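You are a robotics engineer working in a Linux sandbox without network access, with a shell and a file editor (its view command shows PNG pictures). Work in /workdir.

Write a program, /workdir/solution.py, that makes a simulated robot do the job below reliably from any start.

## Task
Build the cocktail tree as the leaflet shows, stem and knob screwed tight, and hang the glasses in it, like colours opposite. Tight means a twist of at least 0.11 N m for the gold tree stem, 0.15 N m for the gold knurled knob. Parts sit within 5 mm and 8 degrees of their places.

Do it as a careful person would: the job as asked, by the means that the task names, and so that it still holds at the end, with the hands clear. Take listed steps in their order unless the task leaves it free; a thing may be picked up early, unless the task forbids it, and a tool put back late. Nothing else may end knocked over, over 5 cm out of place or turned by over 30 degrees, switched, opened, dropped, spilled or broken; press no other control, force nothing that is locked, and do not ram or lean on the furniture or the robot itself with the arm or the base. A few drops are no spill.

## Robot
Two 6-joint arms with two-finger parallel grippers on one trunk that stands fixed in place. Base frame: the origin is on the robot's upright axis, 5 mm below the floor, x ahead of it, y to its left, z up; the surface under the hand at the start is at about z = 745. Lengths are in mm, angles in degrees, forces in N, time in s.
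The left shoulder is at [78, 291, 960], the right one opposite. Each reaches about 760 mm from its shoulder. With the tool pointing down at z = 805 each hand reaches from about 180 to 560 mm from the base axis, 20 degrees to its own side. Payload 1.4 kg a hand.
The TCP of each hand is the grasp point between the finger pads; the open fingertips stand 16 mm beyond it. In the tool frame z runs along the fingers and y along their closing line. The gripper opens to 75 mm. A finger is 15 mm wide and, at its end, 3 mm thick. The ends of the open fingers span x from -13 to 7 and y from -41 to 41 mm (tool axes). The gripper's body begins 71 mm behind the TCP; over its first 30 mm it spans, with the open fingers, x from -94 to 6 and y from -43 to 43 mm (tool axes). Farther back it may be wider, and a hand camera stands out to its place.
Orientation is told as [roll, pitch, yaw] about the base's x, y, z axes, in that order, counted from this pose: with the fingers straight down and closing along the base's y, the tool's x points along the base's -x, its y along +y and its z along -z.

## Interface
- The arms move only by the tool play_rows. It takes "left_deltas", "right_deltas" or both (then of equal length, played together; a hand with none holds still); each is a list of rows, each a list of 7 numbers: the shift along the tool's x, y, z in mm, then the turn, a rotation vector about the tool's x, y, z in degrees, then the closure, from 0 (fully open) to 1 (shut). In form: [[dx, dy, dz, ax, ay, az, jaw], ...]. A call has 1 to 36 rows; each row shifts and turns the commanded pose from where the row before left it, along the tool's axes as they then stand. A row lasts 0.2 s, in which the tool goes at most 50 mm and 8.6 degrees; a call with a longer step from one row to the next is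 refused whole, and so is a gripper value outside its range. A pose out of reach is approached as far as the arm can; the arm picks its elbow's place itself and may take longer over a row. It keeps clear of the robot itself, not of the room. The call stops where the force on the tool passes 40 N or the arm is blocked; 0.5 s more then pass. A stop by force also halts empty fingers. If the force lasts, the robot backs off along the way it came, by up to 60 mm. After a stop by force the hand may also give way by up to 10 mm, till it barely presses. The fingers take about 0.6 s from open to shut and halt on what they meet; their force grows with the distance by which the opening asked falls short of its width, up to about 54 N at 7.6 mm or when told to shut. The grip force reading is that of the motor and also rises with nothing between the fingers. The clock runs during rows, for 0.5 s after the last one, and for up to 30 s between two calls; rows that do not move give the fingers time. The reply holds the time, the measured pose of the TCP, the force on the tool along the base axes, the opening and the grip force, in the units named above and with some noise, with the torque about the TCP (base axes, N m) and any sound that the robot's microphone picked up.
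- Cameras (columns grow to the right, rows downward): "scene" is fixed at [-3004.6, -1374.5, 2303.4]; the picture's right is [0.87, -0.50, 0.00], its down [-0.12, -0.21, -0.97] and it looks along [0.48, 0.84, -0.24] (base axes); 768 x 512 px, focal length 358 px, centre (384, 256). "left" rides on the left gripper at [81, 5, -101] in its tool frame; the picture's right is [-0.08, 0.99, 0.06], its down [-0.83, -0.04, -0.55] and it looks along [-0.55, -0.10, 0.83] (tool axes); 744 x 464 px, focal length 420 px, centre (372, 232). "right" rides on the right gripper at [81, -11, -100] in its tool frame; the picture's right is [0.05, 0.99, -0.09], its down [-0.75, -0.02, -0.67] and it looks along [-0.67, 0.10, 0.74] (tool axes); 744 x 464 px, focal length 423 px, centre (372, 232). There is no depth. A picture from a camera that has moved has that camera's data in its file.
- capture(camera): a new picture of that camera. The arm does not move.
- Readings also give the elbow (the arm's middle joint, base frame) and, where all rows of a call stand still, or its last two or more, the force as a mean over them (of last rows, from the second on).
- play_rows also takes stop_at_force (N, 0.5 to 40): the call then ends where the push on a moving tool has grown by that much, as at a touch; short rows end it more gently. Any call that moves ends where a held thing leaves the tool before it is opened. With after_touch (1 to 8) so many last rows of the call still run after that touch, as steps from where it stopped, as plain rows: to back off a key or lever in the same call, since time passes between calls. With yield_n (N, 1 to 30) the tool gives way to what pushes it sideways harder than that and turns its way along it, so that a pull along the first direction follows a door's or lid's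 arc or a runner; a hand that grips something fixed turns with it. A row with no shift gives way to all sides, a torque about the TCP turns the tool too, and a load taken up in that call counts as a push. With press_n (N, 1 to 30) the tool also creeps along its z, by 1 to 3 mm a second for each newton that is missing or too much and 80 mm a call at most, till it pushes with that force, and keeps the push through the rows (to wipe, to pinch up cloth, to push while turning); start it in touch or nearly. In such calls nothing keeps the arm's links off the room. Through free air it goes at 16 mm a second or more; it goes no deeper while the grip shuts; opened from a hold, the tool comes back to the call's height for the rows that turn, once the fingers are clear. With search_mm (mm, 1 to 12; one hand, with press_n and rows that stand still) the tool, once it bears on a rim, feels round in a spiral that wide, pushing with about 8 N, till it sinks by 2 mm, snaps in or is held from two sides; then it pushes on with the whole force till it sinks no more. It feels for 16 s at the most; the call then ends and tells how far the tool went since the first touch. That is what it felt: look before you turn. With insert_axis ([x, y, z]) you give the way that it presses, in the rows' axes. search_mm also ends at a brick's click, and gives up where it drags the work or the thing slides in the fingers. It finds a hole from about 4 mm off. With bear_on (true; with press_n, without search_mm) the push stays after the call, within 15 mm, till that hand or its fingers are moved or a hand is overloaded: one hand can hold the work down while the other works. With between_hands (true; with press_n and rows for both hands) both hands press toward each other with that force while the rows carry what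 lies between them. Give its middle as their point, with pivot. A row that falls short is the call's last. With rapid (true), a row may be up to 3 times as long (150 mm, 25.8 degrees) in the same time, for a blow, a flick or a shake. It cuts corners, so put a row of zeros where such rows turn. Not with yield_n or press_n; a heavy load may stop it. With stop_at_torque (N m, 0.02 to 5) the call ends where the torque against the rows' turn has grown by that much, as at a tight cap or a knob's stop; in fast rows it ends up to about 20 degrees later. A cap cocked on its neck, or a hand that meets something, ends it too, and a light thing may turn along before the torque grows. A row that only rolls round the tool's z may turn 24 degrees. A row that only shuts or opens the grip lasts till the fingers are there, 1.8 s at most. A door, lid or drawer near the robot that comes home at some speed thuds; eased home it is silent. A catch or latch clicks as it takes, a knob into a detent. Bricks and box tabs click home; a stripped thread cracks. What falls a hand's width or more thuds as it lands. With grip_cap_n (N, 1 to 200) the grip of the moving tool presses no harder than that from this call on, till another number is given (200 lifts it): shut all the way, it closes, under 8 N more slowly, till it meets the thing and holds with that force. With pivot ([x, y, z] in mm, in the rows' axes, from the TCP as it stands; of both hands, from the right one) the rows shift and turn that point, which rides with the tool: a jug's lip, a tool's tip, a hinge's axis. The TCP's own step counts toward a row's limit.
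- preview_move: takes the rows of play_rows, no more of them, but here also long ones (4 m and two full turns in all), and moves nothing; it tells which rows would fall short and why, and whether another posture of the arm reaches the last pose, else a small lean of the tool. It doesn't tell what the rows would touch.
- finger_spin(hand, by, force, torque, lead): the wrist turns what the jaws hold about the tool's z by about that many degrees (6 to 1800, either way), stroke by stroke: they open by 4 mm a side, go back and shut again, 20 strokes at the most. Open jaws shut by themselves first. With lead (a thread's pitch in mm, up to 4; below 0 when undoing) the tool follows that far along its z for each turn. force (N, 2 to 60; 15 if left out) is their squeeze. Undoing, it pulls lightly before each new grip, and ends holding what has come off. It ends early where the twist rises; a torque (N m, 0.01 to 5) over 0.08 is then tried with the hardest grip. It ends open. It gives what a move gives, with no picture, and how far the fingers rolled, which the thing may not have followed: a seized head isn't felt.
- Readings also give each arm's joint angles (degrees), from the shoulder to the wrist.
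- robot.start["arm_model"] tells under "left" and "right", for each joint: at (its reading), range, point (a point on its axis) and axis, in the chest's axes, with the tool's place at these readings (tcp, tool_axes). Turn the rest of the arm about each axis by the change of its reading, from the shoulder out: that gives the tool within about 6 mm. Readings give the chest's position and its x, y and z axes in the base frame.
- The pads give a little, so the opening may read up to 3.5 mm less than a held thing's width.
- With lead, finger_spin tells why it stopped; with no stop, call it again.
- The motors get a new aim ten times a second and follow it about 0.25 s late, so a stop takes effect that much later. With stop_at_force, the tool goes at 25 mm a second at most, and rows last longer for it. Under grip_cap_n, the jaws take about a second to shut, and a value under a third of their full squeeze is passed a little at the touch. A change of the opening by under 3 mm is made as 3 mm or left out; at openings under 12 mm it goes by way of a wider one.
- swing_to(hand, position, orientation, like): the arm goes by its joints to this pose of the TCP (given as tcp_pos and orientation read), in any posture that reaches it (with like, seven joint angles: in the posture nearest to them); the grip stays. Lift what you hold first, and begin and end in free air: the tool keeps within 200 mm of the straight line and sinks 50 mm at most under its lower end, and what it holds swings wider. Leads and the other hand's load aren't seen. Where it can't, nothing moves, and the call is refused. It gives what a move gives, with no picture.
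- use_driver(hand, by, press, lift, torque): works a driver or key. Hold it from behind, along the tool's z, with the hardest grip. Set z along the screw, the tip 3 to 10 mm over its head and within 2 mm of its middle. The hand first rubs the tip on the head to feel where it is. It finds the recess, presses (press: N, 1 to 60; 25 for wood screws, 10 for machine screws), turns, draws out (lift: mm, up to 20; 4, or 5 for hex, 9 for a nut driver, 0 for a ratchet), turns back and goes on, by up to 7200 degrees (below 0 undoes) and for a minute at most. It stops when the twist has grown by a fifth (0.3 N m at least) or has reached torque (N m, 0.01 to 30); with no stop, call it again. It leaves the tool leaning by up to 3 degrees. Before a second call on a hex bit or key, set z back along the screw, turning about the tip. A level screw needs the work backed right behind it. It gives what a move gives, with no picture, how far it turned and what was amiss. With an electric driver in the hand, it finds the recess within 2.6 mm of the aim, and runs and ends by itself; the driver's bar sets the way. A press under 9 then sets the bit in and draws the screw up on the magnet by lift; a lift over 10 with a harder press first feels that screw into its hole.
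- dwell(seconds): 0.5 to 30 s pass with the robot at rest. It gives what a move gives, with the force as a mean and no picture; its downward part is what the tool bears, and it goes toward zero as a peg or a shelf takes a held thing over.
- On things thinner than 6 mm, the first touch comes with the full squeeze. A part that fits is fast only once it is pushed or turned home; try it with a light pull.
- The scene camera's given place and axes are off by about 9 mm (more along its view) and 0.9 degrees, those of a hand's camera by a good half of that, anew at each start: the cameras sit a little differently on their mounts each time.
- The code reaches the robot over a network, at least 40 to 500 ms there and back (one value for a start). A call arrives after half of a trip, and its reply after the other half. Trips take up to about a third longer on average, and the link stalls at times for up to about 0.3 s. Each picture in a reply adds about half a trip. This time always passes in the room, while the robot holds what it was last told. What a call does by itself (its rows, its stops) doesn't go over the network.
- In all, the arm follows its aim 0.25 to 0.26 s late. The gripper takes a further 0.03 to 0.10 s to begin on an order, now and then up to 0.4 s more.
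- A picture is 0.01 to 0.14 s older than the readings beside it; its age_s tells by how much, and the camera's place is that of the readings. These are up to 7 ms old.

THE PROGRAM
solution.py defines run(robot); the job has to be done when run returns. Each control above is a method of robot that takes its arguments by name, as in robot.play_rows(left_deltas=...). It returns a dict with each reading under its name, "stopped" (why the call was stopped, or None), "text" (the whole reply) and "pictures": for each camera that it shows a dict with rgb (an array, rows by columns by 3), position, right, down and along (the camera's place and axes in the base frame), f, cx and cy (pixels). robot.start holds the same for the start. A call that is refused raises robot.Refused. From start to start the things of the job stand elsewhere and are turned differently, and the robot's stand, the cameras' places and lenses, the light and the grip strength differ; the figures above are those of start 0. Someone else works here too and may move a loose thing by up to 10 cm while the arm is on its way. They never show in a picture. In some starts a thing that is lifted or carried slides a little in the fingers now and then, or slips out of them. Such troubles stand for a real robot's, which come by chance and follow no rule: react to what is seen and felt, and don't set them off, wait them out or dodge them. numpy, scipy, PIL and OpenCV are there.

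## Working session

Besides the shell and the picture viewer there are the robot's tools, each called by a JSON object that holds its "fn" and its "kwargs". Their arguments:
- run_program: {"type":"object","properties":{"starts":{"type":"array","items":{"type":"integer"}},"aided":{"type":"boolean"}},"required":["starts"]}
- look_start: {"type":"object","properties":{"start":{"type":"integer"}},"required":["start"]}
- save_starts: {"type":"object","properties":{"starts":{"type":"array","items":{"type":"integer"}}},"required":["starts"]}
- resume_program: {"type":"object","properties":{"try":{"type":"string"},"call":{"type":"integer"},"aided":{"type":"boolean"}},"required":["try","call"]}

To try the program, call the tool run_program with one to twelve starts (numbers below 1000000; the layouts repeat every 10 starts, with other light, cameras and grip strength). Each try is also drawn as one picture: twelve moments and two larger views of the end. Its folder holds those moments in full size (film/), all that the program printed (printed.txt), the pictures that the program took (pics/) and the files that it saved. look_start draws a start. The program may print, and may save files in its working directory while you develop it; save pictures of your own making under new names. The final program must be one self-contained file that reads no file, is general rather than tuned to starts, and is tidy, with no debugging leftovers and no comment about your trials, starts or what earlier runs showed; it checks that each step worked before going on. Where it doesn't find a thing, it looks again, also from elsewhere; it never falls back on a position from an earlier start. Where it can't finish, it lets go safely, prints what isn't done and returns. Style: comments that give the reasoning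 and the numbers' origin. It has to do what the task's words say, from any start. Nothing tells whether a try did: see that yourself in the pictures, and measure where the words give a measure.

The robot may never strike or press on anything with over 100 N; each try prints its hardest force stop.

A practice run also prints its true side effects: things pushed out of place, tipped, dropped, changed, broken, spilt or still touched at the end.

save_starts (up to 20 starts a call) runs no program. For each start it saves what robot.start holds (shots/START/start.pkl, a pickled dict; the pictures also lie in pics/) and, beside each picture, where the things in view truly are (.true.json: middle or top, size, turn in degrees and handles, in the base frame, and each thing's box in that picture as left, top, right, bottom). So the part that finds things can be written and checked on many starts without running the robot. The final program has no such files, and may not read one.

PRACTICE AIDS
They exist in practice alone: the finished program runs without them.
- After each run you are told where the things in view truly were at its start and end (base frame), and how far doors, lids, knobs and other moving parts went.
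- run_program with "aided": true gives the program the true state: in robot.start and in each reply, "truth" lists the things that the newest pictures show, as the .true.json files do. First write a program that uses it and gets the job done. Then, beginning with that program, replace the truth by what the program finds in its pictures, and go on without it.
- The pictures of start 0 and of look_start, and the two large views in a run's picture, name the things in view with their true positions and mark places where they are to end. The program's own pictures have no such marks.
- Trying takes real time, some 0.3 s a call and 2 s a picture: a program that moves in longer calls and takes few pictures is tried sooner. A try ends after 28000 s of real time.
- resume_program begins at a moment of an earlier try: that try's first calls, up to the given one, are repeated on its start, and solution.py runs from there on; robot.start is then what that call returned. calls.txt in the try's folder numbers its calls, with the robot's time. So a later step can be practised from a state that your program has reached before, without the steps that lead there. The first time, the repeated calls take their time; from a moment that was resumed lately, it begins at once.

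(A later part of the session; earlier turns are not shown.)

```bash
cd /workdir; cat src/i_handling.py
```

```text
# ======================================================================================================
# Looking, picking and putting down
# ======================================================================================================

PARKED = np.array([-15, -25, 100, 65, 90, 0.0])  # the hand high over its own side


class Handler(Rig):
    def __init__(self, robot):
        super().__init__(robot)
        self.attempted, self.lost_at = None, None

    def park(self, arm, away_from=(0, 0, 0)):
        """Takes the hand out of the way, and farther outward if the other one has to work close by."""
        joints = PARKED - [45 * (norm(Posture(arm, PARKED).tool[:3, 3] - away_from) < 230), 0, 0, 0, 0, 0]
        off = arm.joints(arm.read) - joints
        if not (off[0] < 5 and norm(off[1:]) < 8):
            self.travel(arm, joints)
            self.anchor(arm)

    def go(self, arm, T):
        """Travels to the true pose T, with the other arm out of the way."""
        self.park(self.other(arm), T[:3, 3])
        self.travel(arm, arm.joints_for(T))

    def viewpoint(self, arm, marks, distances, elevations, subjects, shunned):
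        """The best (cost, joints) from which the arm's camera sees the marks, away from the shunned eye points."""
        # The clear part of the picture lies between its top edge, 29 degrees from its middle, and the fingertips.
        slant = (angle_between(arm.camera.local[:3, 2], Z) - 29 + 36) / 2
        sight, tools, costs = rot(-slant * Y) @ Z, [], []
        for azimuth, (i, distance), (k, elevation) in itertools.product(
                range(-170, 180, 10), enumerate(distances), enumerate(elevations)):
            R = rot(azimuth * Z) @ rot((elevation + slant - 90) * Y) @ DOWN
            tools.append(pose(R, marks.mean(0) - R @ (distance * sight + arm.camera.local[:3, 3])))
            costs.append(0.7 * (i + k) + 12 * arm.dazzled)
        joints, eyes = arm.joints_for(np.array(tools)), carried(np.array(tools), arm.camera.local[None, :3, 3])[:, 0]
        costs += 2 * reach_cost(joints) + np.nan_to_num(norm((joints - arm.joints(arm.read)) * LEVER, axis=1)) / 900
        costs += np.nan_to_num(np.clip(joints[:, 0] - 65, 0, None)) / 12  # across the trunk, the arms hem each other in
        for eye in shunned:
            costs += 4 * np.clip(1 - norm(eyes - eye, axis=1) / 150, 0, 1)
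        obstacles, best = Obstacles(self.world, arm, other_arm=self.other(arm).held is not None), (np.inf, None)
        screens = [(shape, inv(T)) for shape, T, _ in obstacles.bodies if all(norm(T - t.T) > 0 for t in subjects)]
        order = np.argsort(costs)[:np.isfinite(costs).sum()]
        for batch in np.array_split(order, len(order) // 30 + 1):
            batch = batch[costs[batch] < best[0]]
            for index in batch[obstacles.of_postures(joints[batch], 75) > TRAVEL_MARGIN + 2] if len(batch) else ():
                hidden = [shape.entry(apply(T, eyes[index]), apply(T, marks)) < 1 for shape, T in screens]
                cost = costs[index] + 8 * np.any(hidden, axis=0).mean()
                best = min(best, (cost, joints[index]), key=lambda entry: entry[0])
        return best

    def inspect(self, marks, distances=(260, 330, 420), elevations=(62, 50, 74, 38, 28), subjects=(), shunned=()):
        """Takes a picture of some points with the empty hand that is best placed for it; returns that arm."""
        choices = [(*self.viewpoint(arm, np.atleast_2d(marks), distances, elevations, subjects, shunned), arm)
                   for arm in self.arms if not arm.held]
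        cost, joints, arm = min(choices, key=lambda entry: entry[0])
        if np.isinf(cost):
            return None
        if not self.other(arm).held:
            self.park(self.other(arm), Posture(arm, joints).tool[:3, 3])
        arm.jaw = 0.0  # what matters then shows between the fingers
        self.travel(arm, joints)
        self.look(arm)
        return arm

    def look_anew(self, thing, **view):
        self.inspect(apply(thing.T, thing.kind.skin), subjects=[thing], shunned=thing.tried_from[-4:], **view)

    def survey(self, kinds, near):
        """Looks over the table, from ever new places, until all things of the kinds are found."""
        world = self.world
        places = [(x, side * y) for x, y in ((360, 260), (330, 40), (380, 520), (560, 330), (560, 80), (220, 130),
                                             (560, 600), (720, 180), (720, 450), (230, 420), (330, 720))
                  for side in (1, -1)]
        if near is not None:
            places = [near[:2], near[:2] - [70, 0]] + sorted(places, key=lambda place: norm(place - near[:2]))
        checked = []
        for place in places:
            for _ in range(4):
                unsure = [t for t in world.things if t.kind in world.lacking() and t.parent is world.table
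                          and (not t.confirmed or t.misses) and checked.count(t) < 3]
                if unsure and world.pictures > 5:
                    checked.append(min(unsure, key=lambda t: norm(t.middle[:2])))
                    self.look_anew(checked[-1])
            if not set(kinds) & set(world.lacking()) and world.pictures > 5:
                break
            self.inspect(np.array([*place, world.height]), distances=(360, 300, 440))

    def hover(self, arm, T, up=0.0, back=0.0):
        """T raised or backed off as asked. Where the arm has no room for that, it leans outward or goes less far."""
        outward = np.cross(unit((T[:3, 3] - arm.base) * [1, 1, 0]), Z)
        options = np.array([nudged(backed_off(T, share * back), np.r_[share * up * Z, lean * outward])
                            for share, lean in itertools.product((1, 0.8, 0.6, 0.4), (0, 3, 6, 10))])
        joints = arm.joints_for(options)
        fine = np.isfinite(reach_cost(joints))
        if not fine.any():
            raise Trouble(f"the {arm.name} arm has no room to approach")
        gaps = Obstacles(self.world, arm, other_arm=False).of_postures(joints[fine])
        return options[fine][np.argmax(gaps > min(0, gaps.max() - 3))]

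    def approach(self, arm, thing, onward):
        """Sets the open fingers round a thing in the best of the ways with a finite onward cost; returns that way."""
        for _ in range(3):
            thing.local = squared_up(thing.kind, thing.local)
            obstacles = Obstacles(self.world, arm, [thing], other_arm=False)
            grasps, costs = taking(obstacles, thing.kind, thing.T, np.isfinite(onward).any(1))
            costs = costs + onward
            way, symmetry = np.unravel_index(costs.argmin(), costs.shape)
            if np.isinf(costs[way, symmetry]):
                raise Trouble(f"the {thing.kind.name} cannot be taken as planned")
            planned = self.attempted = thing.T @ grasps.tools[way, symmetry]
            arm.jaw = 1 - max(opening_for(grasps.width[way]), 45) / 75
            self.go(arm, self.hover(arm, planned, back=BACK_OFF + 12))
            self.look(arm)  # someone may have moved it meanwhile
            if thing.seen_in != self.world.pictures:
                self.freely(arm, self.line(arm, self.hover(arm, arm.T, up=25, back=40), 25))
                self.look(arm)
            if thing.seen_in != self.world.pictures:
                thing.misses, self.lost_at = max(1, thing.misses), thing.middle
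                raise Trouble(f"the {thing.kind.name} is not where it was")
            tool = thing.T @ grasps.tools[way, symmetry]
            if norm(step_between(planned, tool)) < 9:
                arm.jaw = 1 - opening_for(grasps.width[way]) / 75
                self.move(arm, self.hover(arm, tool, back=22), within=2.5)
                self.move(arm, tool, 8, within=1.3)
                return way
        raise Trouble(f"the {thing.kind.name} does not stay put")

    def pick(self, arm, thing, onward):
        grasps = GRASPS[thing.kind]
        thing.way = self.approach(arm, thing, onward)
        width, local = grasps.width[thing.way], inv(arm.T) @ thing.T
        self.shut(arm, grasps.force)
        if not width - 5 < arm.opening < width + 5:  # the pads give by up to 3.5 mm
            self.withdraw(arm, width)
            raise Trouble(f"the fingers did not close properly on the {thing.kind.name}")
        # The closing fingers centre the thing and turn it square to them, unless it is a ring held edge to edge.
        meant = min((inv(tool) for tool in grasps.tools[thing.way]), key=lambda T: norm(step_between(T, local)))
        off = local @ inv(meant)
        if thing.kind is BRANCH and width > 50:
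            local = shifted(local, -apply(local, RING_MIDDLE - 4 * Z) * Y)
        else:
            local = pose(rot(rotvec(off) * Y), off[:3, 3] * [1, 0, 1]) @ meant
        arm.held = thing
        self.world.attach(thing, arm, local, about_pads(local, (1.5, 0.6, 1.5), (1.5, 4, 1.5)))
        self.move(arm, self.hover(arm, arm.T, up=LIFT), 8)
        self.check_hold(arm)

    def lost_load(self, arm):
        """Whether the fingers have shut on nothing where a thing was; it then has to be found again."""
        thing = arm.held
        if thing is None or arm.opening > GRASPS[thing.kind].width[thing.way] / 2 - 2:
            return False
        arm.held, self.lost_at = None, arm.T[:3, 3]
        self.world.forget(thing)
        return True

    def check_hold(self, arm, watcher=None):
        """Makes sure that the hand still has its load, and sees how it sits."""
        thing = arm.held
        if self.lost_load(arm):
            raise Trouble(f"the {thing.kind.name} slipped out of the fingers")
        self.world.loosen(thing, about_pads(thing.local, (0.5, 0.15, 0.5), (0.3, 1.2, 0.3)))
        self.look(arm)
        if watcher:
            self.look(watcher)

    def tool_for(self, arm, T):
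        """The best tool pose that has the load at T, or None."""
        grasps = GRASPS[arm.held.kind].with_actual(arm.held, others=False)
        costs = grasp_costs(Obstacles(self.world, arm, other_arm=False, slack=2), grasps, T)[0]
        return T @ grasps.tools[0, costs.argmin()] if np.isfinite(costs.min()) else None

    @staticmethod
    def aligned(arm, tool, T):
        """The tool pose near the given one that has the load, as it now sits in the hand, at T."""
        load = tool @ arm.held.local
        if arm.held.kind.shape.is_round:
            T = pose(swing(load[:3, 2], T[:3, 2]) @ load[:3, :3], T[:3, 3])
        else:
            T = min(T @ GRASPS[arm.held.kind].symmetries, key=lambda option: norm(step_between(option, load)[3:]))
        return T @ inv(arm.held.local)

    def withdraw(self, arm, width):
        self.open(arm, opening_for(max(width, arm.opening)))
        self.move(arm, self.hover(arm, arm.T, back=BACK_OFF), 12)

    def put_down(self, arm, stop, tool):
        world, thing = self.world, arm.held
        release, rest = (inv(world.table.T) @ T for T in (stop.release, stop.rest))
        self.go(arm, self.hover(arm, tool, up=LIFT))
        self.check_hold(arm)
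        if room_around(world, apply(stop.rest, thing.kind.skin), [thing]).min() < 6:
            raise Trouble(f"the place for the {thing.kind.name} is no longer free")
        tool = self.aligned(arm, tool, world.table.T @ release)
        self.move(arm, shifted(tool, 6 * Z), 10, within=2)
        self.move(arm, shifted(tool, -4 * Z), 3)  # the soft joints take up what is too much
        if norm(step_between(release, rest)[3:]) > 45:
            self.ease_over(arm, step_between(release, rest)[3:])
        arm.held = None
        world.attach(thing, world.table, rest, spread((6, 6, 1), (2, 2, 8)))
        self.withdraw(arm, arm.opening)
        self.look(arm)

    def ease_over(self, arm, turn):
        """Follows a load that stands on end as it tips by `turn`. Held lightly, it swivels between the pads."""
        points = apply(arm.held.T, arm.held.kind.shape.points)
        edge, pads = points[points[:, 2].argmin()], arm.T @ pose(p=11 * Z)
        upright = rotvec(swing(pads[:3, 2], -Z))  # the hand rises as its fingertips sink
        self.shut(arm, 8)
        for share in np.linspace(0, 1, 6)[1:]:
            at = edge + rot(share * turn) @ (pads[:3, 3] - edge) - 3 * Z
            self.move(arm, pose(rot(0.7 * share * upright) @ pads[:3, :3], at) @ pose(p=-11 * Z), 6)

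    def fetch(self, thing, goals, arms, role):
        """Gets a thing into a hand that can bring it to one of the goals. Returns the arm, goal and tool pose."""
        for _ in range(6):
            stops = goals()
            leg = plan_leg(self.world, thing, stops, arms, role)
            if leg is None:
                raise NoWay(thing)
            if not leg.arm.held:
                self.pick(leg.arm, thing, leg.onward)
            tool = self.attempted = self.tool_for(leg.arm, leg.stop.release)
            if tool is not None:
                if leg.stop in stops:
                    return leg.arm, leg.stop, tool
                self.put_down(leg.arm, leg.stop, tool)
        raise Trouble(f"the {thing.kind.name} would not come right in the hand")

    def lay_down(self, arm):
        """Puts the load on a free place within easy reach as it hangs in the fingers, and lets it settle as it will."""
        world, thing = self.world, arm.held
        grid = box(range(220, 640, 30), range(-720, 721, 30), [world.height])
        room = np.minimum(room_around(world, grid, [thing]), thing.kind.shape.radius + 30)
        cost = norm(grid - thing.middle, axis=1) + 2 * abs(norm((grid - arm.base)[:, :2], axis=1) - 420) - 10 * room
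        downward = rotvec(swing(arm.T[:3, 2], -Z))  # a hand that lies flat would meet the table before its load
        for share, spot, yaw in itertools.product((0, 0.25, 0.5, 1), grid[np.argsort(cost)[:80]], (0, 45, -45, 90, -90)):
            R = rot(yaw * Z) @ rot(share * downward) @ thing.T[:3, :3]
            stop = Stop(pose(R, spot - [*(R @ thing.kind.shape.middle)[:2], (thing.kind.shape.points @ R[2]).min()]))
            tool = self.attempted = self.tool_for(arm, stop.release)
            if tool is not None:
                return self.put_down(arm, stop, tool)
        raise Trouble(f"there is no place to put the {thing.kind.name} down")

    def push(self, arm, thing):
        """Pushes a thing nearer with the fingertips or the branch that they hold."""
        for above in (False, True):  # the push is planned once more when the hand is above the thing
            if arm.held:
                self.check_hold(arm)
            elif above:
                self.look(arm)
            push = plan_push(self.world, arm, thing, arm.held.local if arm.held else None)
            if thing.misses or not push:
                raise Trouble(f"the {thing.kind.name} cannot be pushed as planned")
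            tall = apply(thing.T, thing.kind.skin)[:, 2].max() - self.world.height
            arm.jaw, self.attempted = 1.0 if arm.held else 0.98 if above else 0.4, push.tool
            self.go(arm, self.hover(arm, push.tool, up=tall + (8 if above else 22)))
        self.move(arm, shifted(push.tool, (tall + 4 if thing.kind in GLASSES else 14) * Z), 8, within=2)
        lag = arm.lag
        for _ in range(5):  # until friction is overcome, or the hand bears on something
            if arm.T[2, 3] > push.tool[2, 3] + 1 and norm(arm.lag - lag) < HELD_UP:
                self.move(arm, push.tool, 4)
        self.freely(arm, [shifted(arm.aim, push.way * k / 19 - 2 * Z) for k in range(20)])  # bearing on with 1 or 2 N
        self.relax(arm)
        before, places = self.world.remoteness(thing), {t: t.middle for t in self.world.loose(REST)}
        self.world.shove(thing, (arm.T[:3, 3] - push.tool[:3, 3]) * [0.8, 0.8, 0], 15)
        self.move(arm, shifted(arm.T, 3 * Z - 14 * unit(push.way)), 5)  # out from under a glass's bowl
        self.move(arm, self.hover(arm, arm.T, up=70), 10)
        self.look(arm)
        if thing.misses:
            self.look_anew(thing)
        for other, place in places.items():
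            other.strayed += norm(other.middle - place)
        if self.world.remoteness(thing) > before - 4:
            self.world.unlucky.append(push.tool)
```

```bash
cd /workdir; cat src/h_plan.py
```

```text
# ======================================================================================================
# Grasps
# ======================================================================================================

BACK_OFF, LIFT = 38.0, 30.0  # far enough for the fingertips to clear a part, and for a peg to clear its hole
SPIN_PINCH = np.array([-1, 0, 5.0])  # the point between the pads, in the tool frame, that holds a screw's head
FINGER_ROOM = 7.0  # each finger passes the part at this distance
MOVE_COST = 6.0  # each further pick and put is worth this much awkwardness


class Grasps:
    """The ways to hold a kind of part: tool poses in its frame, for each way and each of its symmetries."""

    def __init__(self, kind, symmetries, force):
        self.kind, self.symmetries, self.force, self.ways = kind, np.array(symmetries), force, []

    def add(self, point, closing, width, pitches, depths, cost, role="", start=-Z):
        """Pinches `point` along `closing`, `depths` beyond the TCP, with the tool pitched from `start`."""
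        for pitch, depth in itertools.product(pitches, depths):
            approach = rot(pitch * closing) @ unit(start - closing * (closing @ start))
            R = np.c_[np.cross(closing, approach), closing, approach]
            tool = pose(R, point - R @ [-1, 0, depth])
            # The blades widen behind the pads and must not meet a thicker piece of the part first.
            points = apply(inv(tool), np.vstack([self.kind.shape.points, self.kind.skin]))
            if hand_shape(width + 1).distance((points[:, None] + box((-3, 3), [0], [-3])).reshape(-1, 3)).min() > 0:
                self.ways.append((tool, width, cost + 0.01 * max(depth, 0) ** 2, role))  # the tips hold less surely
        return self.gather()

    def gather(self):
        tools, self.width, self.cost, self.role = map(np.array, zip(*self.ways))
        self.tools = self.symmetries @ tools[:, None]
        return self

    def askew(self):
        """The same ways with the hand turned by up to 28 degrees; the closing fingers turn the part square."""
        grasps, tools, turns = copy.copy(self), self.tools, np.vstack([circle(8) * 14, circle(12) * 28])
        if self.kind is STEM:  # its pin may also be taken with one finger beneath it, which leaves little play
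            tools, turns = tools[:, ::6], np.vstack([turns, circle(16) * 22])
        elif self.kind.shape.is_round:
            tools = tools[:, ::12]  # those that close level
        elif self.kind is HUB:
            turns = turns[:8]  # turned farther, it would not pass between the fingers
        skews = np.array([pose(p=8 * Z) @ pose(rot([a, 0, b])) @ pose(p=-8 * Z) for a, b, _ in turns])
        grasps.tools = (tools[:, :, None] @ skews).reshape(len(tools), -1, 4, 4)
        grasps.width = self.width + np.where(self.role == "end on", 0, 10)
        return grasps

    def with_actual(self, thing, others=True):
        """These ways and, last, the one in which the thing is seen to sit in the hand."""
        grasps = Grasps(self.kind, self.symmetries, self.force)
        _, width, _, role = self.ways[thing.way]
        if role == "spin" and thing.local[2, 2] > -np.cos(12 * DEG):
            role = ""
        grasps.ways = self.ways * others + [(inv(thing.local), width, 0, role)]
        return grasps.gather()


def opening_for(width):
    return min(75, round(width + 2 * FINGER_ROOM))


def make_grasps():
    """Roles: "seat" may put the part in its place, "spin" holds it along its axis, "rake" lengthens the hand."""
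    turns = [pose(rot(a * Z)) for a in range(0, 360, 15)]
    all_round, slanted = range(0, 360, 15), [s * a for s in (-1, 1) for a in (30, 36, 42, 46, 50, 55, 60, 65)]
    across = [s * a for s in (-1, 1) for a in (70, 80, 90, 100, 110, 120, 128, 135, 139)]
    glass = Grasps(PINK_GLASS, turns, 12).add(Z * 55, Y, 56, range(-70, 71, 10), [0], 0, "seat")
    glass.add(Z * 65, Y, 56, (-71, -67, -63), [8], 1, "seat")  # these reach farthest
    glass.add(Z * 50, Y, 56, [s * a for s in (-1, 1) for a in (85, 100, 115, 130)], [0], 0.5)
    hub = Grasps(HUB, turns[::6] + [turn @ pose(rot(180 * X), Z * HUB_HEIGHT) for turn in turns[::6]], 25)
    hub.add(Z * HUB_HEIGHT / 2, Y, 56, range(-90, 90, 9), [3, 6, 9], 0, "seat")
    for side in (-1, 1):
        hub.add(Z * HUB_HEIGHT / 2 + [16 * side, 0, 5], -side * Y, 56, (-52, -47, -40), [9], 1, "seat")
    stem = Grasps(STEM, turns, 200).add(Z * 58, Y, 22.2, slanted + across, [0, 4, 8], 0)  # at its centre of mass
    stem.add(Z * 139, Y, 10, [0], [5, 11], 4, "end on")  # by its pin, if no more of it can be reached
    knob = Grasps(KNOB, turns, 30).add(Z * 29, Y, 22.2, slanted + across, [4, 7.5, 10], 0)
    for side in (-1, 1):
        knob.add(Z * 22.5, side * Z, 45, [0], [7, 10], 1.5, start=X)  # end to end
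    for pitch in (-6, -3, 0, 3, 6):
        stem.add(Z * 119, Y, 36, [pitch], [5], abs(pitch) / 3, "spin")
        knob.add(Z * 28, Y, 22.2, [pitch], [5], abs(pitch) / 3, "spin")
    branch = Grasps(BRANCH, [np.eye(4)], 200)
    for side in (-1, 1):
        for x, cost in ((1, 1.5), (14, 0.4), (26, 0), (40, 0.5)):
            branch.add(np.array([x, 0, 7]), side * Y, 11, all_round, [2, 6, 10.5], cost, "seat")
            branch.add(np.array([x, 0, 8]), side * Y, 11, [-side * 14 - a for a in (50, 53, 56)], [10.5], cost, "seat")
        # For a branch that lies on its back:
        branch.add(np.array([14, 0, 3.5]), side * Y, 11, (0, 20, 35, 43, -20, -35, -43), [11], 1, start=Z)
        for x in (25, 42):
            branch.add(np.array([x, 0, 7]), side * Z, 14, all_round, [6, 10], 0.5, start=Y)
        for a in (35, 50, 70, 90, 110, 130, 145):  # across the ring, closing level as the branch lies on the table
            closing = side * unit(np.cross(rot(a * Z) @ Y, BRANCH.rests[0][0][2]))
            branch.add(RING_MIDDLE - 4 * Z, closing, 53.2, range(0, 360, 10), [9], 1.2)
        for out in circle(8)[[0, 1, 2, 6, 7]]:  # by the ring's wall; a flat finger in its curve needs 10 mm
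            branch.add(RING_MIDDLE - 4 * Z + 22 * out, side * out, 10, all_round, [11], 2.5)
    branch.add(np.array([1, 0, 8]), Y, 11, (-64, -67, -70), [9], 2, "rake")
    foot = Grasps(FOOT, turns, 200).add(Z * 36, Y, 8, [-60, -57, -54, *range(-50, 51, 10)], [10, 12], 0)
    return {PINK_GLASS: glass, PURPLE_GLASS: glass, HUB: hub, STEM: stem, KNOB: knob, BRANCH: branch, FOOT: foot}


GRASPS = make_grasps()


def squared_up(kind, T):
    """A round part's pose with its y axis level, so that one of its grasps closes level too."""
    if kind.shape.is_round and abs(T[2, 2]) < 0.9:
        return pose(frame(T[:3, 2], Z), T[:3, 3])
    return T


def backed_off(tools, by=BACK_OFF):
    return tools @ pose(p=-by * Z)


def awkwardness(tools, joints):
    """Prefers joints away from their ends, fingers that close level and a tool that points down."""
    return 3 * reach_cost(joints) + 2 * tools[..., 2, 1] ** 2 + 0.6 * (1 + tools[..., 2, 2])


def grasp_costs(obstacles, grasps, T, allowed=True):
    """Cost of each (way, symmetry) of taking a part at T, or of leaving it there; inf where that cannot be done."""
    arm, tools = obstacles.arm, T @ grasps.tools
    cost = np.full(tools.shape[:2], np.inf)
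    index = np.nonzero(np.reshape(allowed, (-1, 1)) & above_table(tools, grasps, obstacles.height))
    tools, way = tools[index], index[0]
    joints = arm.joints_for(np.stack([tools, backed_off(tools, 0.6 * BACK_OFF), pose(p=0.6 * LIFT * Z) @ tools]))
    found = awkwardness(tools, joints).mean(0) + obstacles.stigma(tools) + MOVE_COST * arm.dazzled
    for width in set(grasps.width[way]):
        some = np.isfinite(found) & (grasps.width[way] == width)
        if some.any():
            wide, narrow = hand_spheres(opening_for(width)), hand_spheres(round(width))
            gap = np.min([obstacles.of_hand(tools[some], np.vstack([wide, narrow[:24], wide[::3] - [0, 0, 25, 0]])),
                          obstacles.of_hand(pose(p=LIFT * Z) @ tools[some], wide[-39:]),
                          *(obstacles.of_links(Posture(arm, q[some])) for q in joints)], axis=0)
            roofed = obstacles.of_hand(pose(p=80 * Z) @ tools[some], wide[-9:] + [0, 0, 0, 20]) < 0  # by the branches
            found[some] += np.where(gap < 1, np.inf, 2 / np.maximum(gap, 1)) + 8 * roofed
    cost[index] = found
    return cost


def taking(obstacles, kind, T, allowed=True):
    """The grasps by which a part at T is taken, and their costs: square ones if any will do."""
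    grasps = GRASPS[kind]
    costs = grasp_costs(obstacles, grasps, T, allowed)
    stands = kind.shape.is_round and T[2, 2] > 0.9
    if costs.min() > 6 and not stands and kind not in GLASSES:  # a glass's light grip does not turn it square
        askew = grasp_costs(obstacles, grasps.askew, T, allowed) + 4
        if askew.min() < costs.min():
            return grasps.askew, askew
    return grasps, costs


def above_table(tools, grasps, height):
    """A quick first test of grasps: the hand's outermost corners keep off the table."""
    corners = np.array([[6, 0, 16], [-6, 0, 16], [-20, 0, 0], [-100, 25, -55], [104, 0, -96]])
    lowest = tools[..., 2, 3] + (tools[..., 2, :3:2] @ corners[:, ::2].T - abs(tools[..., 2, 1:2]) * (
        corners[:, 1] + np.minimum(grasps.width / 2 + FINGER_ROOM, 37.5)[:, None, None])).min(-1)
    return (lowest > height) & (tools[..., 2, 2] < -0.1)


# ======================================================================================================
# Getting a part into the right hand the right way round, if need be by way of the table
# ======================================================================================================


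class Stop:
    """A pose in which a part is let go, and the one in which it then comes to rest."""

    def __init__(self, release, rest=None):
        self.release, self.rest = release, release if rest is None else rest
        self.cost, self.suits = 0.0, lambda rest: True


def room_around(world, points, leave_out=()):
    """Distance on the table from each point to the nearest thing, reserved place or table edge."""
    room = np.minimum(world.table_margin(points) - 15, points[:, 0] - 180)
    for thing in world.things:
        if thing not in leave_out:
            room = np.minimum(room, cKDTree(apply(thing.T, thing.kind.bulk[::3])[:, :2]).query(points[:, :2])[0])
    for centre, radius in world.reserved:
        room = np.minimum(room, norm(points[:, :2] - centre[:2], axis=1) - radius)
    return room


def table_stops(world, thing):
    """Free places within easy reach, with the poses in which the part may be left there."""
    kind, grid = thing.kind, box(range(220, 700, 20), range(-760, 761, 20), [world.height])
    room = room_around(world, grid, [thing])
    for other in world.loose(*PARTS):  # a hand that reaches far lies low, and needs the table free before the part
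        base = world.nearest_arm(other.middle).base
        if other is not thing and norm((other.middle - base)[:2]) > 620:
            room = np.minimum(room, norm((grid - other.middle - 120 * unit(base - other.middle))[:, :2], axis=1) - 30)
    far = np.min([norm((grid - arm.base)[:, :2], axis=1) for arm in world.arms], axis=0)
    merit, spots = np.where((room > 40) & (far < 640), np.minimum(room, 100) - abs(far - 380) / 5, -np.inf), []
    while len(spots) < 16 and np.isfinite(merit.max()):
        spots.append(grid[merit.argmax()])
        merit[norm(grid - spots[-1], axis=1) < 110] = -np.inf
    R, height = kind.rests[0]
    manners = [(R, R, height)]
    if kind in (STEM, KNOB):
        manners.append((kind.rests[1][0], *kind.rests[1]))
    if kind is BRANCH:  # let go when rolled by 35 degrees it sinks onto peg and ring; it would balance at 60
        manners += [(rot(9 * Y) @ rot(roll * X), R, height) for roll in (-35, 35) if thing.T[2, 2] < 0.9]
        if thing.T[2, 2] < -0.3:  # from its back it goes end over end onto its ring, and tips onto its peg
            manners += [(rot(66 * Y), R, height)]
    R = squared_up(kind, thing.T)[:3, :3]
    if thing.parent is world.table and all(angle_between(R[2], resting[2]) > 20 for _, resting, _ in manners):
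        manners.append((R, R, -(kind.shape.points @ R[2]).min()))  # just as it lies now
    stops = []
    for spot, (released, resting, height) in itertools.product(spots, manners):
        period = 1 if kind.shape.is_round and resting[2, 2] > 0.99 else kind.period
        lowest = kind.shape.points[(kind.shape.points @ released[2]).argmin()]  # it tips over this point
        release = pose(released, resting @ lowest * [1, 1, 0] - released @ lowest)
        for yaw in range(0, period, 15 if kind is HUB else 30):
            turn = pose(rot(yaw * Z), spot) @ pose(p=-(resting @ kind.shape.middle) * [1, 1, 0])
            stops.append(Stop(turn @ release, turn @ pose(resting, Z * height)))
    skins = carried(np.array([stop.rest for stop in stops]), kind.skin)
    room = room_around(world, skins.reshape(-1, 3), [thing]).reshape(len(stops), -1).min(1)
    return [stop for stop, free in zip(stops, room) if free > 18]


class Leg:
    """One pick and put: by which arm, where to, and what each way of holding costs from then on."""

    def __init__(self, arm, stop, onward):
        self.arm, self.stop, self.onward = arm, stop, onward


def plan_leg(world, thing, goals, arms, role):
    """The first leg of the cheapest chain of picks and puts that ends with one of the arms at one of the goals."""
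    obstacles = [Obstacles(world, arm, [thing], other_arm=False) for arm in world.arms]
    grasps, holder = GRASPS[thing.kind], thing.parent if thing.parent in world.arms else None
    if holder:
        grasps = grasps.with_actual(thing)
    finishing = [(arm in arms) & ((grasps.role == role) | (not role)) for arm in world.arms]
    stops, exact = [Stop(squared_up(thing.kind, thing.T))] + goals, set()
    costs = np.full((2, 2, len(stops), len(grasps.cost)), np.inf)  # by taking or putting, arm, stop and way

    def work_out(putting, a, j):
        allowed = finishing[a] if 0 < j <= len(goals) else True
        if j == 0:
            costs[0, a, 0] = taking(obstacles[a], thing.kind, stops[0].rest)[1].min(1)
        else:
            T = stops[j].release if putting else stops[j].rest
            allowed = allowed & stops[j].suits(stops[j].rest)
            costs[putting, a, j] = grasp_costs(obstacles[a], grasps, T, allowed).min(1) + stops[j].cost
        exact.add((putting, a, j))

    def guess(T, allowed=(True, True)):
        tools = T @ grasps.tools
        cost, index = np.full((2, *tools.shape[:2]), np.inf), above_table(tools, grasps, world.height + 1)
        for a, arm in enumerate(world.arms):
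            if norm((T[:3, 3] - arm.base)[:2]) < 780:
                cost[a][index] = 1.5 + awkwardness(tools[index], arm.joints(tools[index]))
        return [np.where(may, c.min(1), np.inf) for may, c in zip(allowed, cost)]

    def search():
        """Value iteration on guessed costs, which are worked out properly along the best chain only."""
        for _ in range(150):
            left = np.where([0 < j <= len(goals) for j in range(len(stops))], 0, np.inf)
            for _ in range(4):
                onward = (costs[1] + left[:, None]).min(1) + grasps.cost + MOVE_COST
                left = np.minimum(left, (costs[0] + onward[:, None]).min((0, 2)))
            if np.isinf(left[0]):
                break
            chain, j = [], 0
            while left[j] > 0:
                a, way = np.unravel_index((costs[0, :, j] + onward).argmin(), onward.shape)
                chain.append((0, a, j))
                j = int((costs[1, a, :, way] + left).argmin())
                chain.append((1, a, j))
            if exact.issuperset(chain):
                _, a, j = chain[1]
                return left[0], Leg(world.arms[a], stops[j], (costs[1, a, j] + grasps.cost)[:, None])
            for link in set(chain) - exact:
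                work_out(*link)
        return np.inf, None

    for a, arm in enumerate(world.arms):
        if holder:
            costs[0, a, 0, -1] = 0 if arm is holder else np.inf
            exact.add((0, a, 0))
        else:
            work_out(0, a, 0)
    if np.isinf(costs[0, :, 0]).all() or not goals:
        return None
    costs[1, :, 1:] = np.stack([np.add(guess(goal.release, finishing), goal.cost) for goal in goals], axis=1)
    total, leg = search()
    if total > 2 * MOVE_COST + 3:
        between = table_stops(world, thing)
        stops += between
        for stop in between:
            take = guess(stop.rest)
            both = [take, take if abs(stop.release - stop.rest)[:3, :3].max() < 0.01 else guess(stop.release)]
            costs = np.concatenate([costs, np.array(both)[:, :, None]], axis=2)
        total, leg = search()
    return leg


# ======================================================================================================
# Pushing a part that lies too far away for a grasp
# ======================================================================================================

Push = collections.namedtuple("Push", "cost arm tool way")
PUSH_LENGTHS = np.arange(0, 81, 10)
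REST_PLAY = 50  # the task allows this much, and the first 10 mm of a push only take up slack
RAKE = inv(GRASPS[BRANCH].tools[GRASPS[BRANCH].role == "rake"][-2, 0])  # a branch held by its peg end
SHUT_FINGERS = np.array([(x, side * (1 + thick), z) for a, b in zip(FINGER, FINGER[1:]) for side in (-1, 1)
                         for z, back, thick in np.linspace(a, b, 7) for x in np.arange(FINGER_FRONT, back, -4)])


def plan_push(world, arm, thing, rake=None, leave_out=()):
    """The best way to set the shut fingertips, or a rake's ring, behind some bump of a thing and to push it through
    its middle, toward this arm or sideways toward the other. None if there is none."""
    points, tip, spheres = SHUT_FINGERS, 16 * Z, hand_spheres(2)
    if rake is not None:
        points, tip = apply(rake, BRANCH.bulk[::3]), apply(rake, RING_MIDDLE + [16, 0, -4])
        spheres = np.vstack([hand_spheres(11), np.pad(apply(rake, BRANCH.skin), ((0, 0), (0, 1)))])
    obstacles, body = Obstacles(world, arm, [thing, *leave_out], other_arm=False), apply(thing.T, thing.kind.bulk)
    middle = np.array([*body[:, :2].mean(0), world.height])
    if norm((body - arm.base)[:, :2], axis=1).min() > 780 + tip[2]:
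        return None
    # A part that lies across the rest would topple off if pushed sideways, and may take the rest along a little.
    props = [t for t in world.loose(REST) if REST.shape.distance(apply(inv(t.T), body - 18 * Z)).min() < -5]
    longest = min([REST_PLAY - t.strayed for t in props], default=np.inf)
    top = np.full((200, 200), 27.0 if props else 3.0)  # heights, in cells of 2 mm round the thing's middle

    def cells(offsets):
        return tuple(np.moveaxis(np.clip(offsets[..., :2] / 2 + 100.5, 0, 199).astype(int), -1, 0))

    np.maximum.at(top, cells(body - middle), body[:, 2] - world.height + 1)
    top = ndimage.grey_closing(top, 3)
    asides = np.repeat(range(-36, 37, 12) if thing.kind is STEM else (0,), 36)  # it rolls wherever its flank is pushed
    ways = np.resize(circle(36), (len(asides), 3))
    shifts = ways[:, None] * PUSH_LENGTHS[:, None]
    gains = np.min([norm(middle + shifts - a.base, axis=-1) for a in world.arms], axis=0)
    gains = (gains[:, :1] - gains) * ((asides == 0) | (abs(ways @ thing.T[:3, 2]) < 0.3))[:, None]
    asides, ways, shifts, gains = (a[gains[:, -1] > (70 if props else 8)] for a in (asides, ways, shifts, gains))
    light = np.array([t in world.loose(*PARTS) + props for t in world.things if t not in (thing, arm.held, *leave_out)])
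    gaps = obstacles.gaps(apply(thing.T, thing.kind.skin) + 4 * Z + shifts.reshape(-1, 1, 3), 0)[:, :len(light)]
    to_parts, to_fixed = (np.where(these, gaps, 30).min(1).reshape(gains.shape) for these in (light, ~light))
    to_edge = world.table_margin((middle + shifts).reshape(-1, 3)).reshape(gains.shape)
    free = (to_fixed > 2) & (to_edge >= np.minimum(to_edge[:, :1], 70)) & (PUSH_LENGTHS <= longest)
    free[:, 0] = True
    crowding = np.interp(np.minimum.accumulate(to_parts, axis=1), (-10, 2, 30), (8, 4, 0))  # they would be shoved too
    # Either side of each line runs another one, since the hold has to bear an aim that is a little off.
    lines = (frame(Z, ways) @ box(range(-110, 60, 2), (0, -4, 4), [0]).T).transpose(0, 2, 1)
    lines = (lines + (np.cross(Z, ways) * asides[:, None])[:, None]).reshape(len(ways), -1, 3, 3)
    best, inward = None, frame(Z, arm.base - middle)
    # Rolled by a quarter turn the camera is beside the hand, so that it can lie flat and reach far.
    for lean, roll in itertools.product((30, 40, 48, *range(54, 79, 3)), (-90, 0, 90)):
        R = inward @ rot(lean * Y) @ DOWN @ rot(roll * Z) @ swing(tip + [TOOL_ASIDE, 0, TOOL_LENGTH], Z)
        offsets = (points - tip) @ R.T
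        rests = np.array([(top[cells(line[..., None, :] + offsets)] - offsets[:, 2]).max(-1) for line in lines])
        ahead = np.lib.stride_tricks.sliding_window_view(np.pad(rests, ((0, 0), (0, 10), (0, 0)), "edge"), 11, axis=1)
        climbs, bumps = (ahead.max(-1) - rests).min(-1), (ahead > rests[..., None] + 2.5).argmax(-1)
        roomy = ndimage.minimum_filter1d(climbs, 7, axis=1) > 2.5  # it would come down clear even if 6 mm off
        holds = np.minimum(ndimage.minimum_filter1d(climbs, 3, axis=1), 8) + 3 * roomy
        follows = np.interp(np.ptp(bumps, axis=-1), (2, 5), (1, 0.35))  # a face that is met at a slant slides by
        if rake is not None:  # the smooth ring rides over a low bump
            follows *= np.interp(climbs, (9, 16), (0.1, 1))
        else:  # on a flat top the fingertips hold by friction
            holds[(rests.min(-1) > 12) & (ndimage.morphological_gradient(rests, (1, 9, 5))[..., 0] < 1.5)] = 2.6
        if thing.kind in GLASSES:  # pushed higher up, it would tip over
            holds[~roomy | (rests[..., 0] > rests.min() + 3)] = 0
        j, i = np.nonzero(holds > 2.5)
        tools = poses(R, middle + lines[j, i, 0] + rests[j, i, :1] * Z - R @ tip)
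        course = poses(np.eye(3), shifts[j]) @ tools[:, None]
        joints = arm.joints_for(course)
        fine = np.cumprod(np.isfinite(reach_cost(joints)) & free[j], axis=1) > 0
        if fine[:, 3].any():
            fine[fine] = np.minimum(obstacles.of_hand(course[fine], spheres),
                                    obstacles.of_links(Posture(arm, joints[fine]))) > 1
            end = np.cumprod(fine, axis=1).sum(1) - 1
            costs = reach_cost(joints[:, 0]) + obstacles.stigma(tools) + norm(lines[j, i, 0], axis=-1) / 30
            costs += crowding[j, end] - holds[j, i] / 4 - follows[j, i] * gains[j, end] / 8
            costs[(end < 3) | (gains[j, end] < 8)] = np.inf
            k = costs.argmin()
            if costs[k] < (best.cost if best else np.inf):
                best = Push(costs[k], arm, tools[k], shifts[j[k], end[k]])
    return best
```

```bash
cd /workdir; sed -n 1,330p src/j_build.py
```

```text
# ======================================================================================================
# Building the tree
# ======================================================================================================

CROWN = Shape().add_turned([(130, 160), (130, 240)], GOLD).add_turned([(30, 0), (30, 160)], GOLD)  # a finished tree
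SLOTS = [("stem", 0), ("hub", 0), ("knob", 0), *itertools.product(("branch", "glass"), range(4))]
DRAG = 110  # the stud creeps out of the fingertips under the pull, so they take it anew after this far
PATIENCE = 60  # steps for one slot; a failed one counts four times

# For each loose fit: how far above its seat the part meets its pin or hole, and how well it has to be aimed.
FITS = {"hub": (STEM_LENGTH - COLLAR_TOP, 1.0), "branch": (PEG_LENGTH, 0.6), "glass": (GLASS_SINKS, 1.5)}

# A screwed part meets its stud `entry` above its seat and rests on the thread `thread` above it. It is pinched
# `head` above its base, where it is `width` wide. With `grip` (N) the pads slip at about 0.4 N m, well above
# the task's `tight`, and so guard the thread.
Screw = collections.namedtuple("Screw", "entry thread lead head width grip tight")
SCREWS = {STEM: Screw(11, 5, 1.25, 119, 36, 21, 0.11), KNOB: Screw(10, 5.5, 0.9, 28, 22.2, 200, 0.15)}
TWIST_MARGIN = 0.08  # N m; four times the scatter of a mean of three readings


class Builder(Handler):
    def __init__(self, robot):
        super().__init__(robot)
        self.tree, self.site, self.screwer, self.sought = {}, None, None, set()
        self.brought = set()  # the parts that have been laid within easy reach
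        self.too_far = set()  # and those that could not be, which need not hold up the steps before theirs
        self.slack = collections.Counter()  # how often a screwed part was not felt to get tight
        self.lanes = []  # (part, arm, joints, points): what a hand and a part that is hard to get at need kept free

    @property
    def foot(self):
        return self.world.loose(FOOT)[0]

    # ---- the building site

    def fence_in(self):
        """Everything needed lies in the hull of the parts and the robot; the leaflet stands somewhere behind it."""
        points = [apply(t.T, t.kind.skin) for t in self.world.loose()] + [box((0, 330), (-650, 650), [0])]
        edges = ConvexHull(np.vstack(points)[:, :2]).equations
        self.world.fence = edges[edges[:, 0] > 0.4] - [0, 0, 45]

    def choose_site(self):
        """A hand can point straight down at the knob only about 400 mm from its arm's base: the foot goes there."""
        world, start = self.world, self.foot.T[:3, 3]
        grid = box(range(290, 540, 10), range(-560, 561, 15), [world.height])
        way = grid - start
        cost = np.interp(norm(way, axis=1), (0, 14, 15, 1200), (0, 0.2, 2.5, 22))
        cost += np.clip(100 - world.table_margin(grid), 0, None) / 10
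        cost[world.table_margin(grid) < 55] = np.inf
        for thing in world.loose():
            if thing.kind is not FOOT:
                offsets = (apply(thing.T, thing.kind.bulk[::15]) - start) * [1, 1, 0]
                along = np.clip(offsets @ way.T / (norm(way, axis=1) ** 2 + 1), 0, 1)
                gaps = np.where(along > 0, norm(offsets[:, None] - along[..., None] * way, axis=-1), np.inf).min(0) - 90
                # The rest has to stay where it is; parts can be moved aside.
                cost += 100 * (gaps < 8) + (gaps < 30) if thing.kind is REST else 2.0 * (gaps < 15)
        costs = [cost + np.interp(norm((grid - arm.base)[:, :2], axis=1), (280, 350, 390, 420, 470, 480),
                                  (30, 0, 0, 2, 12, 1000)) + 20 * arm.dazzled for arm in self.arms]
        a, index = np.unravel_index(np.argmin(costs), (2, len(grid)))
        self.screwer, self.site = self.arms[a], grid[index]
        world.reserved = [(self.site, 150)] + [(at, 105) for at in np.linspace(start, self.site, 8)]

    def in_the_way(self):
        """The parts that lie in the foot's path or, once it has arrived, that the growing tree would cut off."""
        world, start = self.world, self.foot.T[:3, 3]
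        way = (self.site - start) * [1, 1, 0]
        for thing in sorted(world.loose(*PARTS), key=world.remoteness):
            offsets = (apply(thing.T, thing.kind.skin) - start) * [1, 1, 0]
            along = np.clip(offsets @ way / (way @ way + 1), 0, 1)
            if norm(way) > 15 and (norm(offsets - np.outer(along, way), axis=1)[along > 0] < 102).any():
                yield thing
            elif norm(way) <= 15 and thing.kind is not STEM and thing not in self.too_far:
                if not self.in_reach(thing, thing.T):
                    yield thing

    def best_grasp(self, thing, T, crowned):
        """(cost, arm, tool) for the thing at T if no other loose part were there, but perhaps the finished tree."""
        best = (np.inf,)
        for arm in self.arms:
            obstacles = Obstacles(self.world, arm, self.world.loose(*PARTS) + [thing], other_arm=False)
            obstacles.bodies += [(CROWN, pose(p=self.site), 5)] * crowned
            grasps, costs = taking(obstacles, thing.kind, squared_up(thing.kind, T))
            tool = squared_up(thing.kind, T) @ grasps.tools[np.unravel_index(costs.argmin(), costs.shape)]
            best = min(best, (costs.min(), arm, tool), key=lambda entry: entry[0])
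        return best

    def in_reach(self, thing, T):
        return self.best_grasp(thing, T, True)[0] < 4

    def lane_gap(self, lane, thing, T):
        _, arm, joints, points = lane
        alone = Obstacles(self.world, arm, other_arm=False, slack=100)
        alone.bodies = [(thing.kind.shape, T, 0)]
        return min(*alone.of_postures(joints, 60), *alone.of_spheres(points, 0))

    def relay(self):
        """The place where the arms would best pass each other a part by way of the table, if no others lay about."""
        grid = box(range(220, 700, 20), range(-300, 301, 20), [self.world.height])
        room = room_around(self.world, grid, self.world.loose(*PARTS))
        far = np.max([norm((grid - arm.base)[:, :2], axis=1) for arm in self.arms], axis=0)
        return grid[np.argmax(np.minimum(room, 60) - abs(far - 480) / 4)]

    def set_aside(self, thing, lanes=()):
        def suits(T):
            return all(self.lane_gap(lane, thing, T) > 14 for lane in lanes) and self.in_reach(thing, T)

        def places():
            stops = table_stops(self.world, thing)
            for stop in stops:  # a part that is left the wrong way up will have to be moved once more
                stop.cost, stop.suits = 0.9 * MOVE_COST * (stop.rest[2, 2] < 0.9), suits
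                stop.cost += np.interp(norm(apply(stop.rest, thing.kind.shape.middle) - relay), (90, 160), (9, 0))
            return [stop for stop in stops if norm(apply(stop.rest, thing.kind.shape.middle) - origin) > 40]

        origin, relay = thing.middle, self.relay()
        arm, stop, tool = self.fetch(thing, places, self.arms, "")
        self.put_down(arm, stop, tool)

    def make_way(self, thing, asking=()):
        """Helps a part for which no chain of picks and puts is found."""
        if thing.parent in self.arms:
            return self.lay_down(thing.parent)
        believed = thing.T
        self.look_anew(thing)
        if thing.misses or norm(step_between(believed, thing.T)) > 5:
            return None
        cost, *grasp = self.best_grasp(thing, thing.T, False)
        if np.isinf(cost):
            return self.draw_nearer(thing, asking)
        arm, tool = grasp
        if self.unblock(thing, arm, tool, np.zeros(3), asking):
            return None
        relay = self.relay()
        for other in sorted(self.world.loose(*PARTS), key=lambda t: norm(t.middle - relay)):
            if thing in self.brought and other not in (thing, *asking) and norm(other.middle - relay) < 150:
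                return self.set_aside(other)
        self.brought.add(thing)
        self.pick(arm, thing, GRASPS[thing.kind].cost[:, None])  # it can be taken, but not left in a known pose
        return self.lay_down(arm)

    def unblock(self, thing, arm, tool, way, asking):
        """Moves a part that is in the way of the hand or the thing as both go along `way`. Tells whether one was."""
        shifts = np.linspace(0, way, 4)
        joints = arm.joints_for(poses(np.eye(3), shifts) @ tool)
        self.lanes.append((thing, arm, joints, apply(thing.T, thing.kind.skin) + shifts[:, None]))
        for other in self.world.loose(*PARTS):
            if other not in (thing, *asking) and self.lane_gap(self.lanes[-1], other, other.T) < 8:
                try:
                    self.set_aside(other, [lane for lane in self.lanes[-3:] if lane[0] is thing])
                except NoWay:
                    self.make_way(other, (thing, *asking))
                return True
        return False

    def draw_nearer(self, wanted, asking):
        """Pushes a part toward the robot: with the fingertips if they reach it, else with a branch. Of several that
        lie too far away, the easiest goes first and so makes room for the others."""
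        world, options = self.world, []
        far = [t for t in world.loose(*PARTS) if np.isinf(self.best_grasp(t, t.T, False)[0])]
        near = [t for t in world.loose(*PARTS) if t not in far]
        rakes = [None] + [RAKE] * any(t.kind is BRANCH for t in near)
        for thing, arm, rake in itertools.product([wanted] if asking else far, self.arms, rakes):
            for leave_out in (near, []):
                push = plan_push(world, arm, thing, rake, leave_out)
                if not push:
                    break
                cost = push.cost + 5 * (rake is not None) + 2.5 * bool(leave_out)
                options.append((cost, thing, push, rake, leave_out))
        for _, thing, push, rake, leave_out in sorted(options, key=lambda option: option[0]):
            if not leave_out:
                return self.push(push.arm, thing) if rake is None else self.rake_in(push.arm, thing)
            if self.unblock(thing, push.arm, push.tool, push.way, asking):
                return None
        self.too_far.add(wanted)
        raise Trouble(f"the {wanted.kind.name} is out of reach")

    def rake_in(self, arm, thing):
        """Takes a branch by its peg end, and pushes with its ring until the fingers would do for the thing."""
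        def bother(branch):
            obstacles, grasps = Obstacles(self.world, arm, [branch], other_arm=False), GRASPS[BRANCH]
            costs = grasp_costs(obstacles, grasps, branch.T).min(1) + MOVE_COST * (grasps.role != "rake")
            return min(costs.min(), 2 * MOVE_COST) + self.world.remoteness(branch) / 300

        ahead = Stop(pose(BRANCH.rests[0][0], arm.base + [480, 0, -50]))
        self.fetch(min(set(self.world.loose(BRANCH)) - {thing}, key=bother), lambda: [ahead], [arm], "rake")
        before = np.inf
        while 740 < self.world.remoteness(thing) < before - 12:
            before = self.world.remoteness(thing)
            self.push(arm, thing)
            if np.isfinite(self.best_grasp(thing, thing.T, False)[0]):
                break

    def draw_foot(self):
        """Slides the foot, which is too heavy to lift, to the site by its stud."""
        world, foot, grasps = self.world, self.foot, GRASPS[FOOT]
        best = (np.inf,)
        for arm, share in itertools.product(self.arms, (1, 0.6, 0.3)):
            end = shifted(foot.T, share * (self.site - foot.T[:3, 3]) * [1, 1, 0])
            obstacles = Obstacles(world, arm, [foot], other_arm=False)
            onward = grasp_costs(obstacles, grasps, end) + grasps.cost[:, None] + 20 * (1 - share)
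            total = (onward + grasp_costs(obstacles, grasps, foot.T)).min()
            best = min(best, (total, arm, onward, end), key=lambda entry: entry[0])
        if np.isinf(best[0]):
            raise Trouble("the foot's stud is out of reach")
        _, arm, onward, end = best
        self.approach(arm, foot, onward)
        self.shut(arm, 7)  # under 8 N the fingers close slowly, and do not strike the unyielding stud
        self.shut(arm, grasps.force)
        begin = arm.T
        way = end[:3, 3] - foot.T[:3, 3]
        goal = begin[:3, 3] + way + 6 * unit(way)  # under this pull the hand is read some 6 mm ahead of where it is
        # The joints are so soft that the aim runs 50 mm or more ahead before the foot follows.
        for _ in range(12 + int(norm(way) / 8)):
            drawn, left = (arm.T - begin)[:3, 3] * [1, 1, 0], goal - arm.T[:3, 3]
            if left @ unit(way) < 3 or norm(drawn) > DRAG or norm(step_between(arm.read, arm.aim)[:3]) > 130:
                break
            step = unit(left * [1, 1, 0]) * np.clip(norm(left), 8, 24) + Z * (left[2] - 0.5)
            if self.play(arm, [shifted(arm.aim, step * k / 4) for k in (1, 2, 3, 4)])["stopped"] or arm.opening < 3:
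                break
        world.shove(foot, drawn, 3 if arm.opening > 3 else 20)
        self.relax(arm)
        self.withdraw(arm, grasps.width[0])
        self.look(arm)

    # ---- fitting parts

    def seat(self, slot):
        """The thing that carries a slot of the tree, and the slot's pose on it."""
        name, k = slot
        if name == "stem":
            return self.foot, pose(p=Z * BOSS_TOP)
        stem = self.tree["stem", 0]
        if name == "hub":  # with a corner toward the arm, no branch points straight at it or away from it
            outward = (stem.T[:3, 3] - self.screwer.base) * [1, 1, 0]
            return stem, pose(frame(Z, stem.T[:3, :3].T @ outward) @ rot(45 * Z), Z * COLLAR_TOP)
        if name == "knob":
            return stem, pose(p=Z * (COLLAR_TOP + HUB_HEIGHT))
        if name == "branch":
            return self.tree["hub", 0], pose(rot(90 * k * Z)) @ pose(p=(SOCKET_RADIUS, 0, HUB_HEIGHT))
        return self.tree["branch", k], pose(p=RING_MIDDLE - Z * GLASS_SINKS)

    def place_of(self, slot):
        parent, local = self.seat(slot)
        return parent.T @ local

    def height_over(self, thing, slot):
        return (inv(self.place_of(slot)) @ thing.T)[2, 3]

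    def jostle(self, by):
        """Allows for the tree having slid or turned a little under a touch."""
        self.world.shove(self.foot, np.zeros(3), by)
        if ("hub", 0) in self.tree:
            self.world.loosen(self.tree["hub", 0], spread(0, (0, 0, 2 * by)))

    def is_at(self, thing, slot, height=3.5):
        """Whether a thing stands in a slot, or at most `height` above it. The task allows 5 mm and 8 degrees."""
        off = inv(self.place_of(slot)) @ thing.T
        turn = norm(rotvec(off)) if thing.kind is BRANCH else angle_between(off[:3, 2], Z)
        return norm([*off[:2, 3], off[2, 3] - np.clip(off[2, 3], 0, height - 3.5)]) < 3.5 and turn < 6

    def steer(self, arm, T, within):
        """Brings the load to T; tells whether it moved freely. Small turns are left alone, since each one upsets
        the position again."""
        lag = arm.lag
        for _ in range(9):
            load = arm.held.T
            step = step_between(load, self.aligned(arm, arm.T, T) @ arm.held.local)
            while norm(step[3:]) < 12 and np.isinf(reach_cost(arm.joints_for(nudged(load, step) @ inv(load) @ arm.T))):
                step[3:] += np.cross(unit((T[:3, 3] - arm.base) * [1, 1, 0]), Z)  # lean outward to reach it
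            step[3:] *= norm(step[3:]) > 1.2
            if norm(step[:2]) < within and abs(step[2]) < 1.5 and not step[3:].any():
                break
            step[:3] *= 0.8 if norm(step[:3]) < 3 else 1
            self.move(arm, nudged(load, step) @ inv(arm.held.local), 6)
            if norm(arm.lag - lag) > HELD_UP:
                return False
        return True

    def insert(self, arm, slot, tool, entry, seated, within):
        """Lowers the load onto its seat. It meets its pin or hole `entry` above that, and can sink to `seated`."""
        thing, (parent, _) = arm.held, self.seat(slot)
        self.go(arm, self.hover(arm, tool, up=entry + 16))  # a load may have slid down by 10 mm on the way
        marks = apply(thing.T, thing.kind.skin[thing.kind.skin[:, 2] < 30])
        marks = np.vstack([marks, apply(self.place_of(slot), circle(len(marks)) * 20)])
        expected, clear, eyes = self.place_of(slot), arm.aim, []

        def line_up(aside):
            for _ in range(3):
                self.check_hold(arm, watcher)
                lost = parent.misses > (0 if self.foot.misses else 1)
                if lost or norm((self.place_of(slot) - expected)[:3, 3]) > 20:
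                    raise Trouble("the tree is not where it was")
                T = shifted(self.place_of(slot), aside + Z * (entry + 3.5))
                far = norm((T - thing.T)[:2, 3]) > 2 + 2 * within
                if thing.misses > 1 or not self.steer(arm, T, 2 * within if far else within):
                    return False
                if not far:
                    break
            return True

        for attempt in range(8):
            if attempt in (0, 2, 5):  # what one line of sight leaves in doubt, another one shows
                watcher = self.inspect(marks, (200, 240, 290, 350, 430), (20, 27, 35, 45), [thing, parent], eyes)
                eyes.append(self.other(arm).camera.T[:3, 3])
            # If the aim was true and it still does not go in, the pictures are a little off: try all round.
            if line_up(rot(137 * attempt * Z) @ X * 0.4 * attempt * (attempt > 1)):
                above = arm.aim
                if self.press_home(arm, slot, entry, seated):
                    self.check_hold(arm, watcher)  # before it is let go
                    if thing.misses < 2 and norm(apply(inv(self.place_of(slot)), thing.T[:3, 3]) - Z * seated) < 4:
                        return watcher
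                self.glide(arm, above)
            else:
                self.glide(arm, clear)
            if thing.misses > 3:  # neither camera finds it as it is believed to sit in the fingers
                break
        self.lay_down(arm)  # to be taken afresh
        raise Trouble(f"the {thing.kind.name} does not go onto its seat")

    def press_home(self, arm, slot, entry, seated):
        """Aims below the seat; the arm then presses with about 0.4 N for each mm that it cannot go."""
        def sink(by):
            count = int(by / 3) + 1
            self.freely(arm, [shifted(arm.aim, -Z * by * (k + 1) / count) for k in range(count)])
            return self.height_over(arm.held, slot)

        height = sink(self.height_over(arm.held, slot) - max(seated - 6, entry - 12))
        self.jostle(0.6)
        entered = max(entry - 3.5, (entry + seated) / 2)
        for radius in (4, 7):  # it stands on the rim; the joints' friction leaves a mm or two of such a circle
            if height > entered:
```

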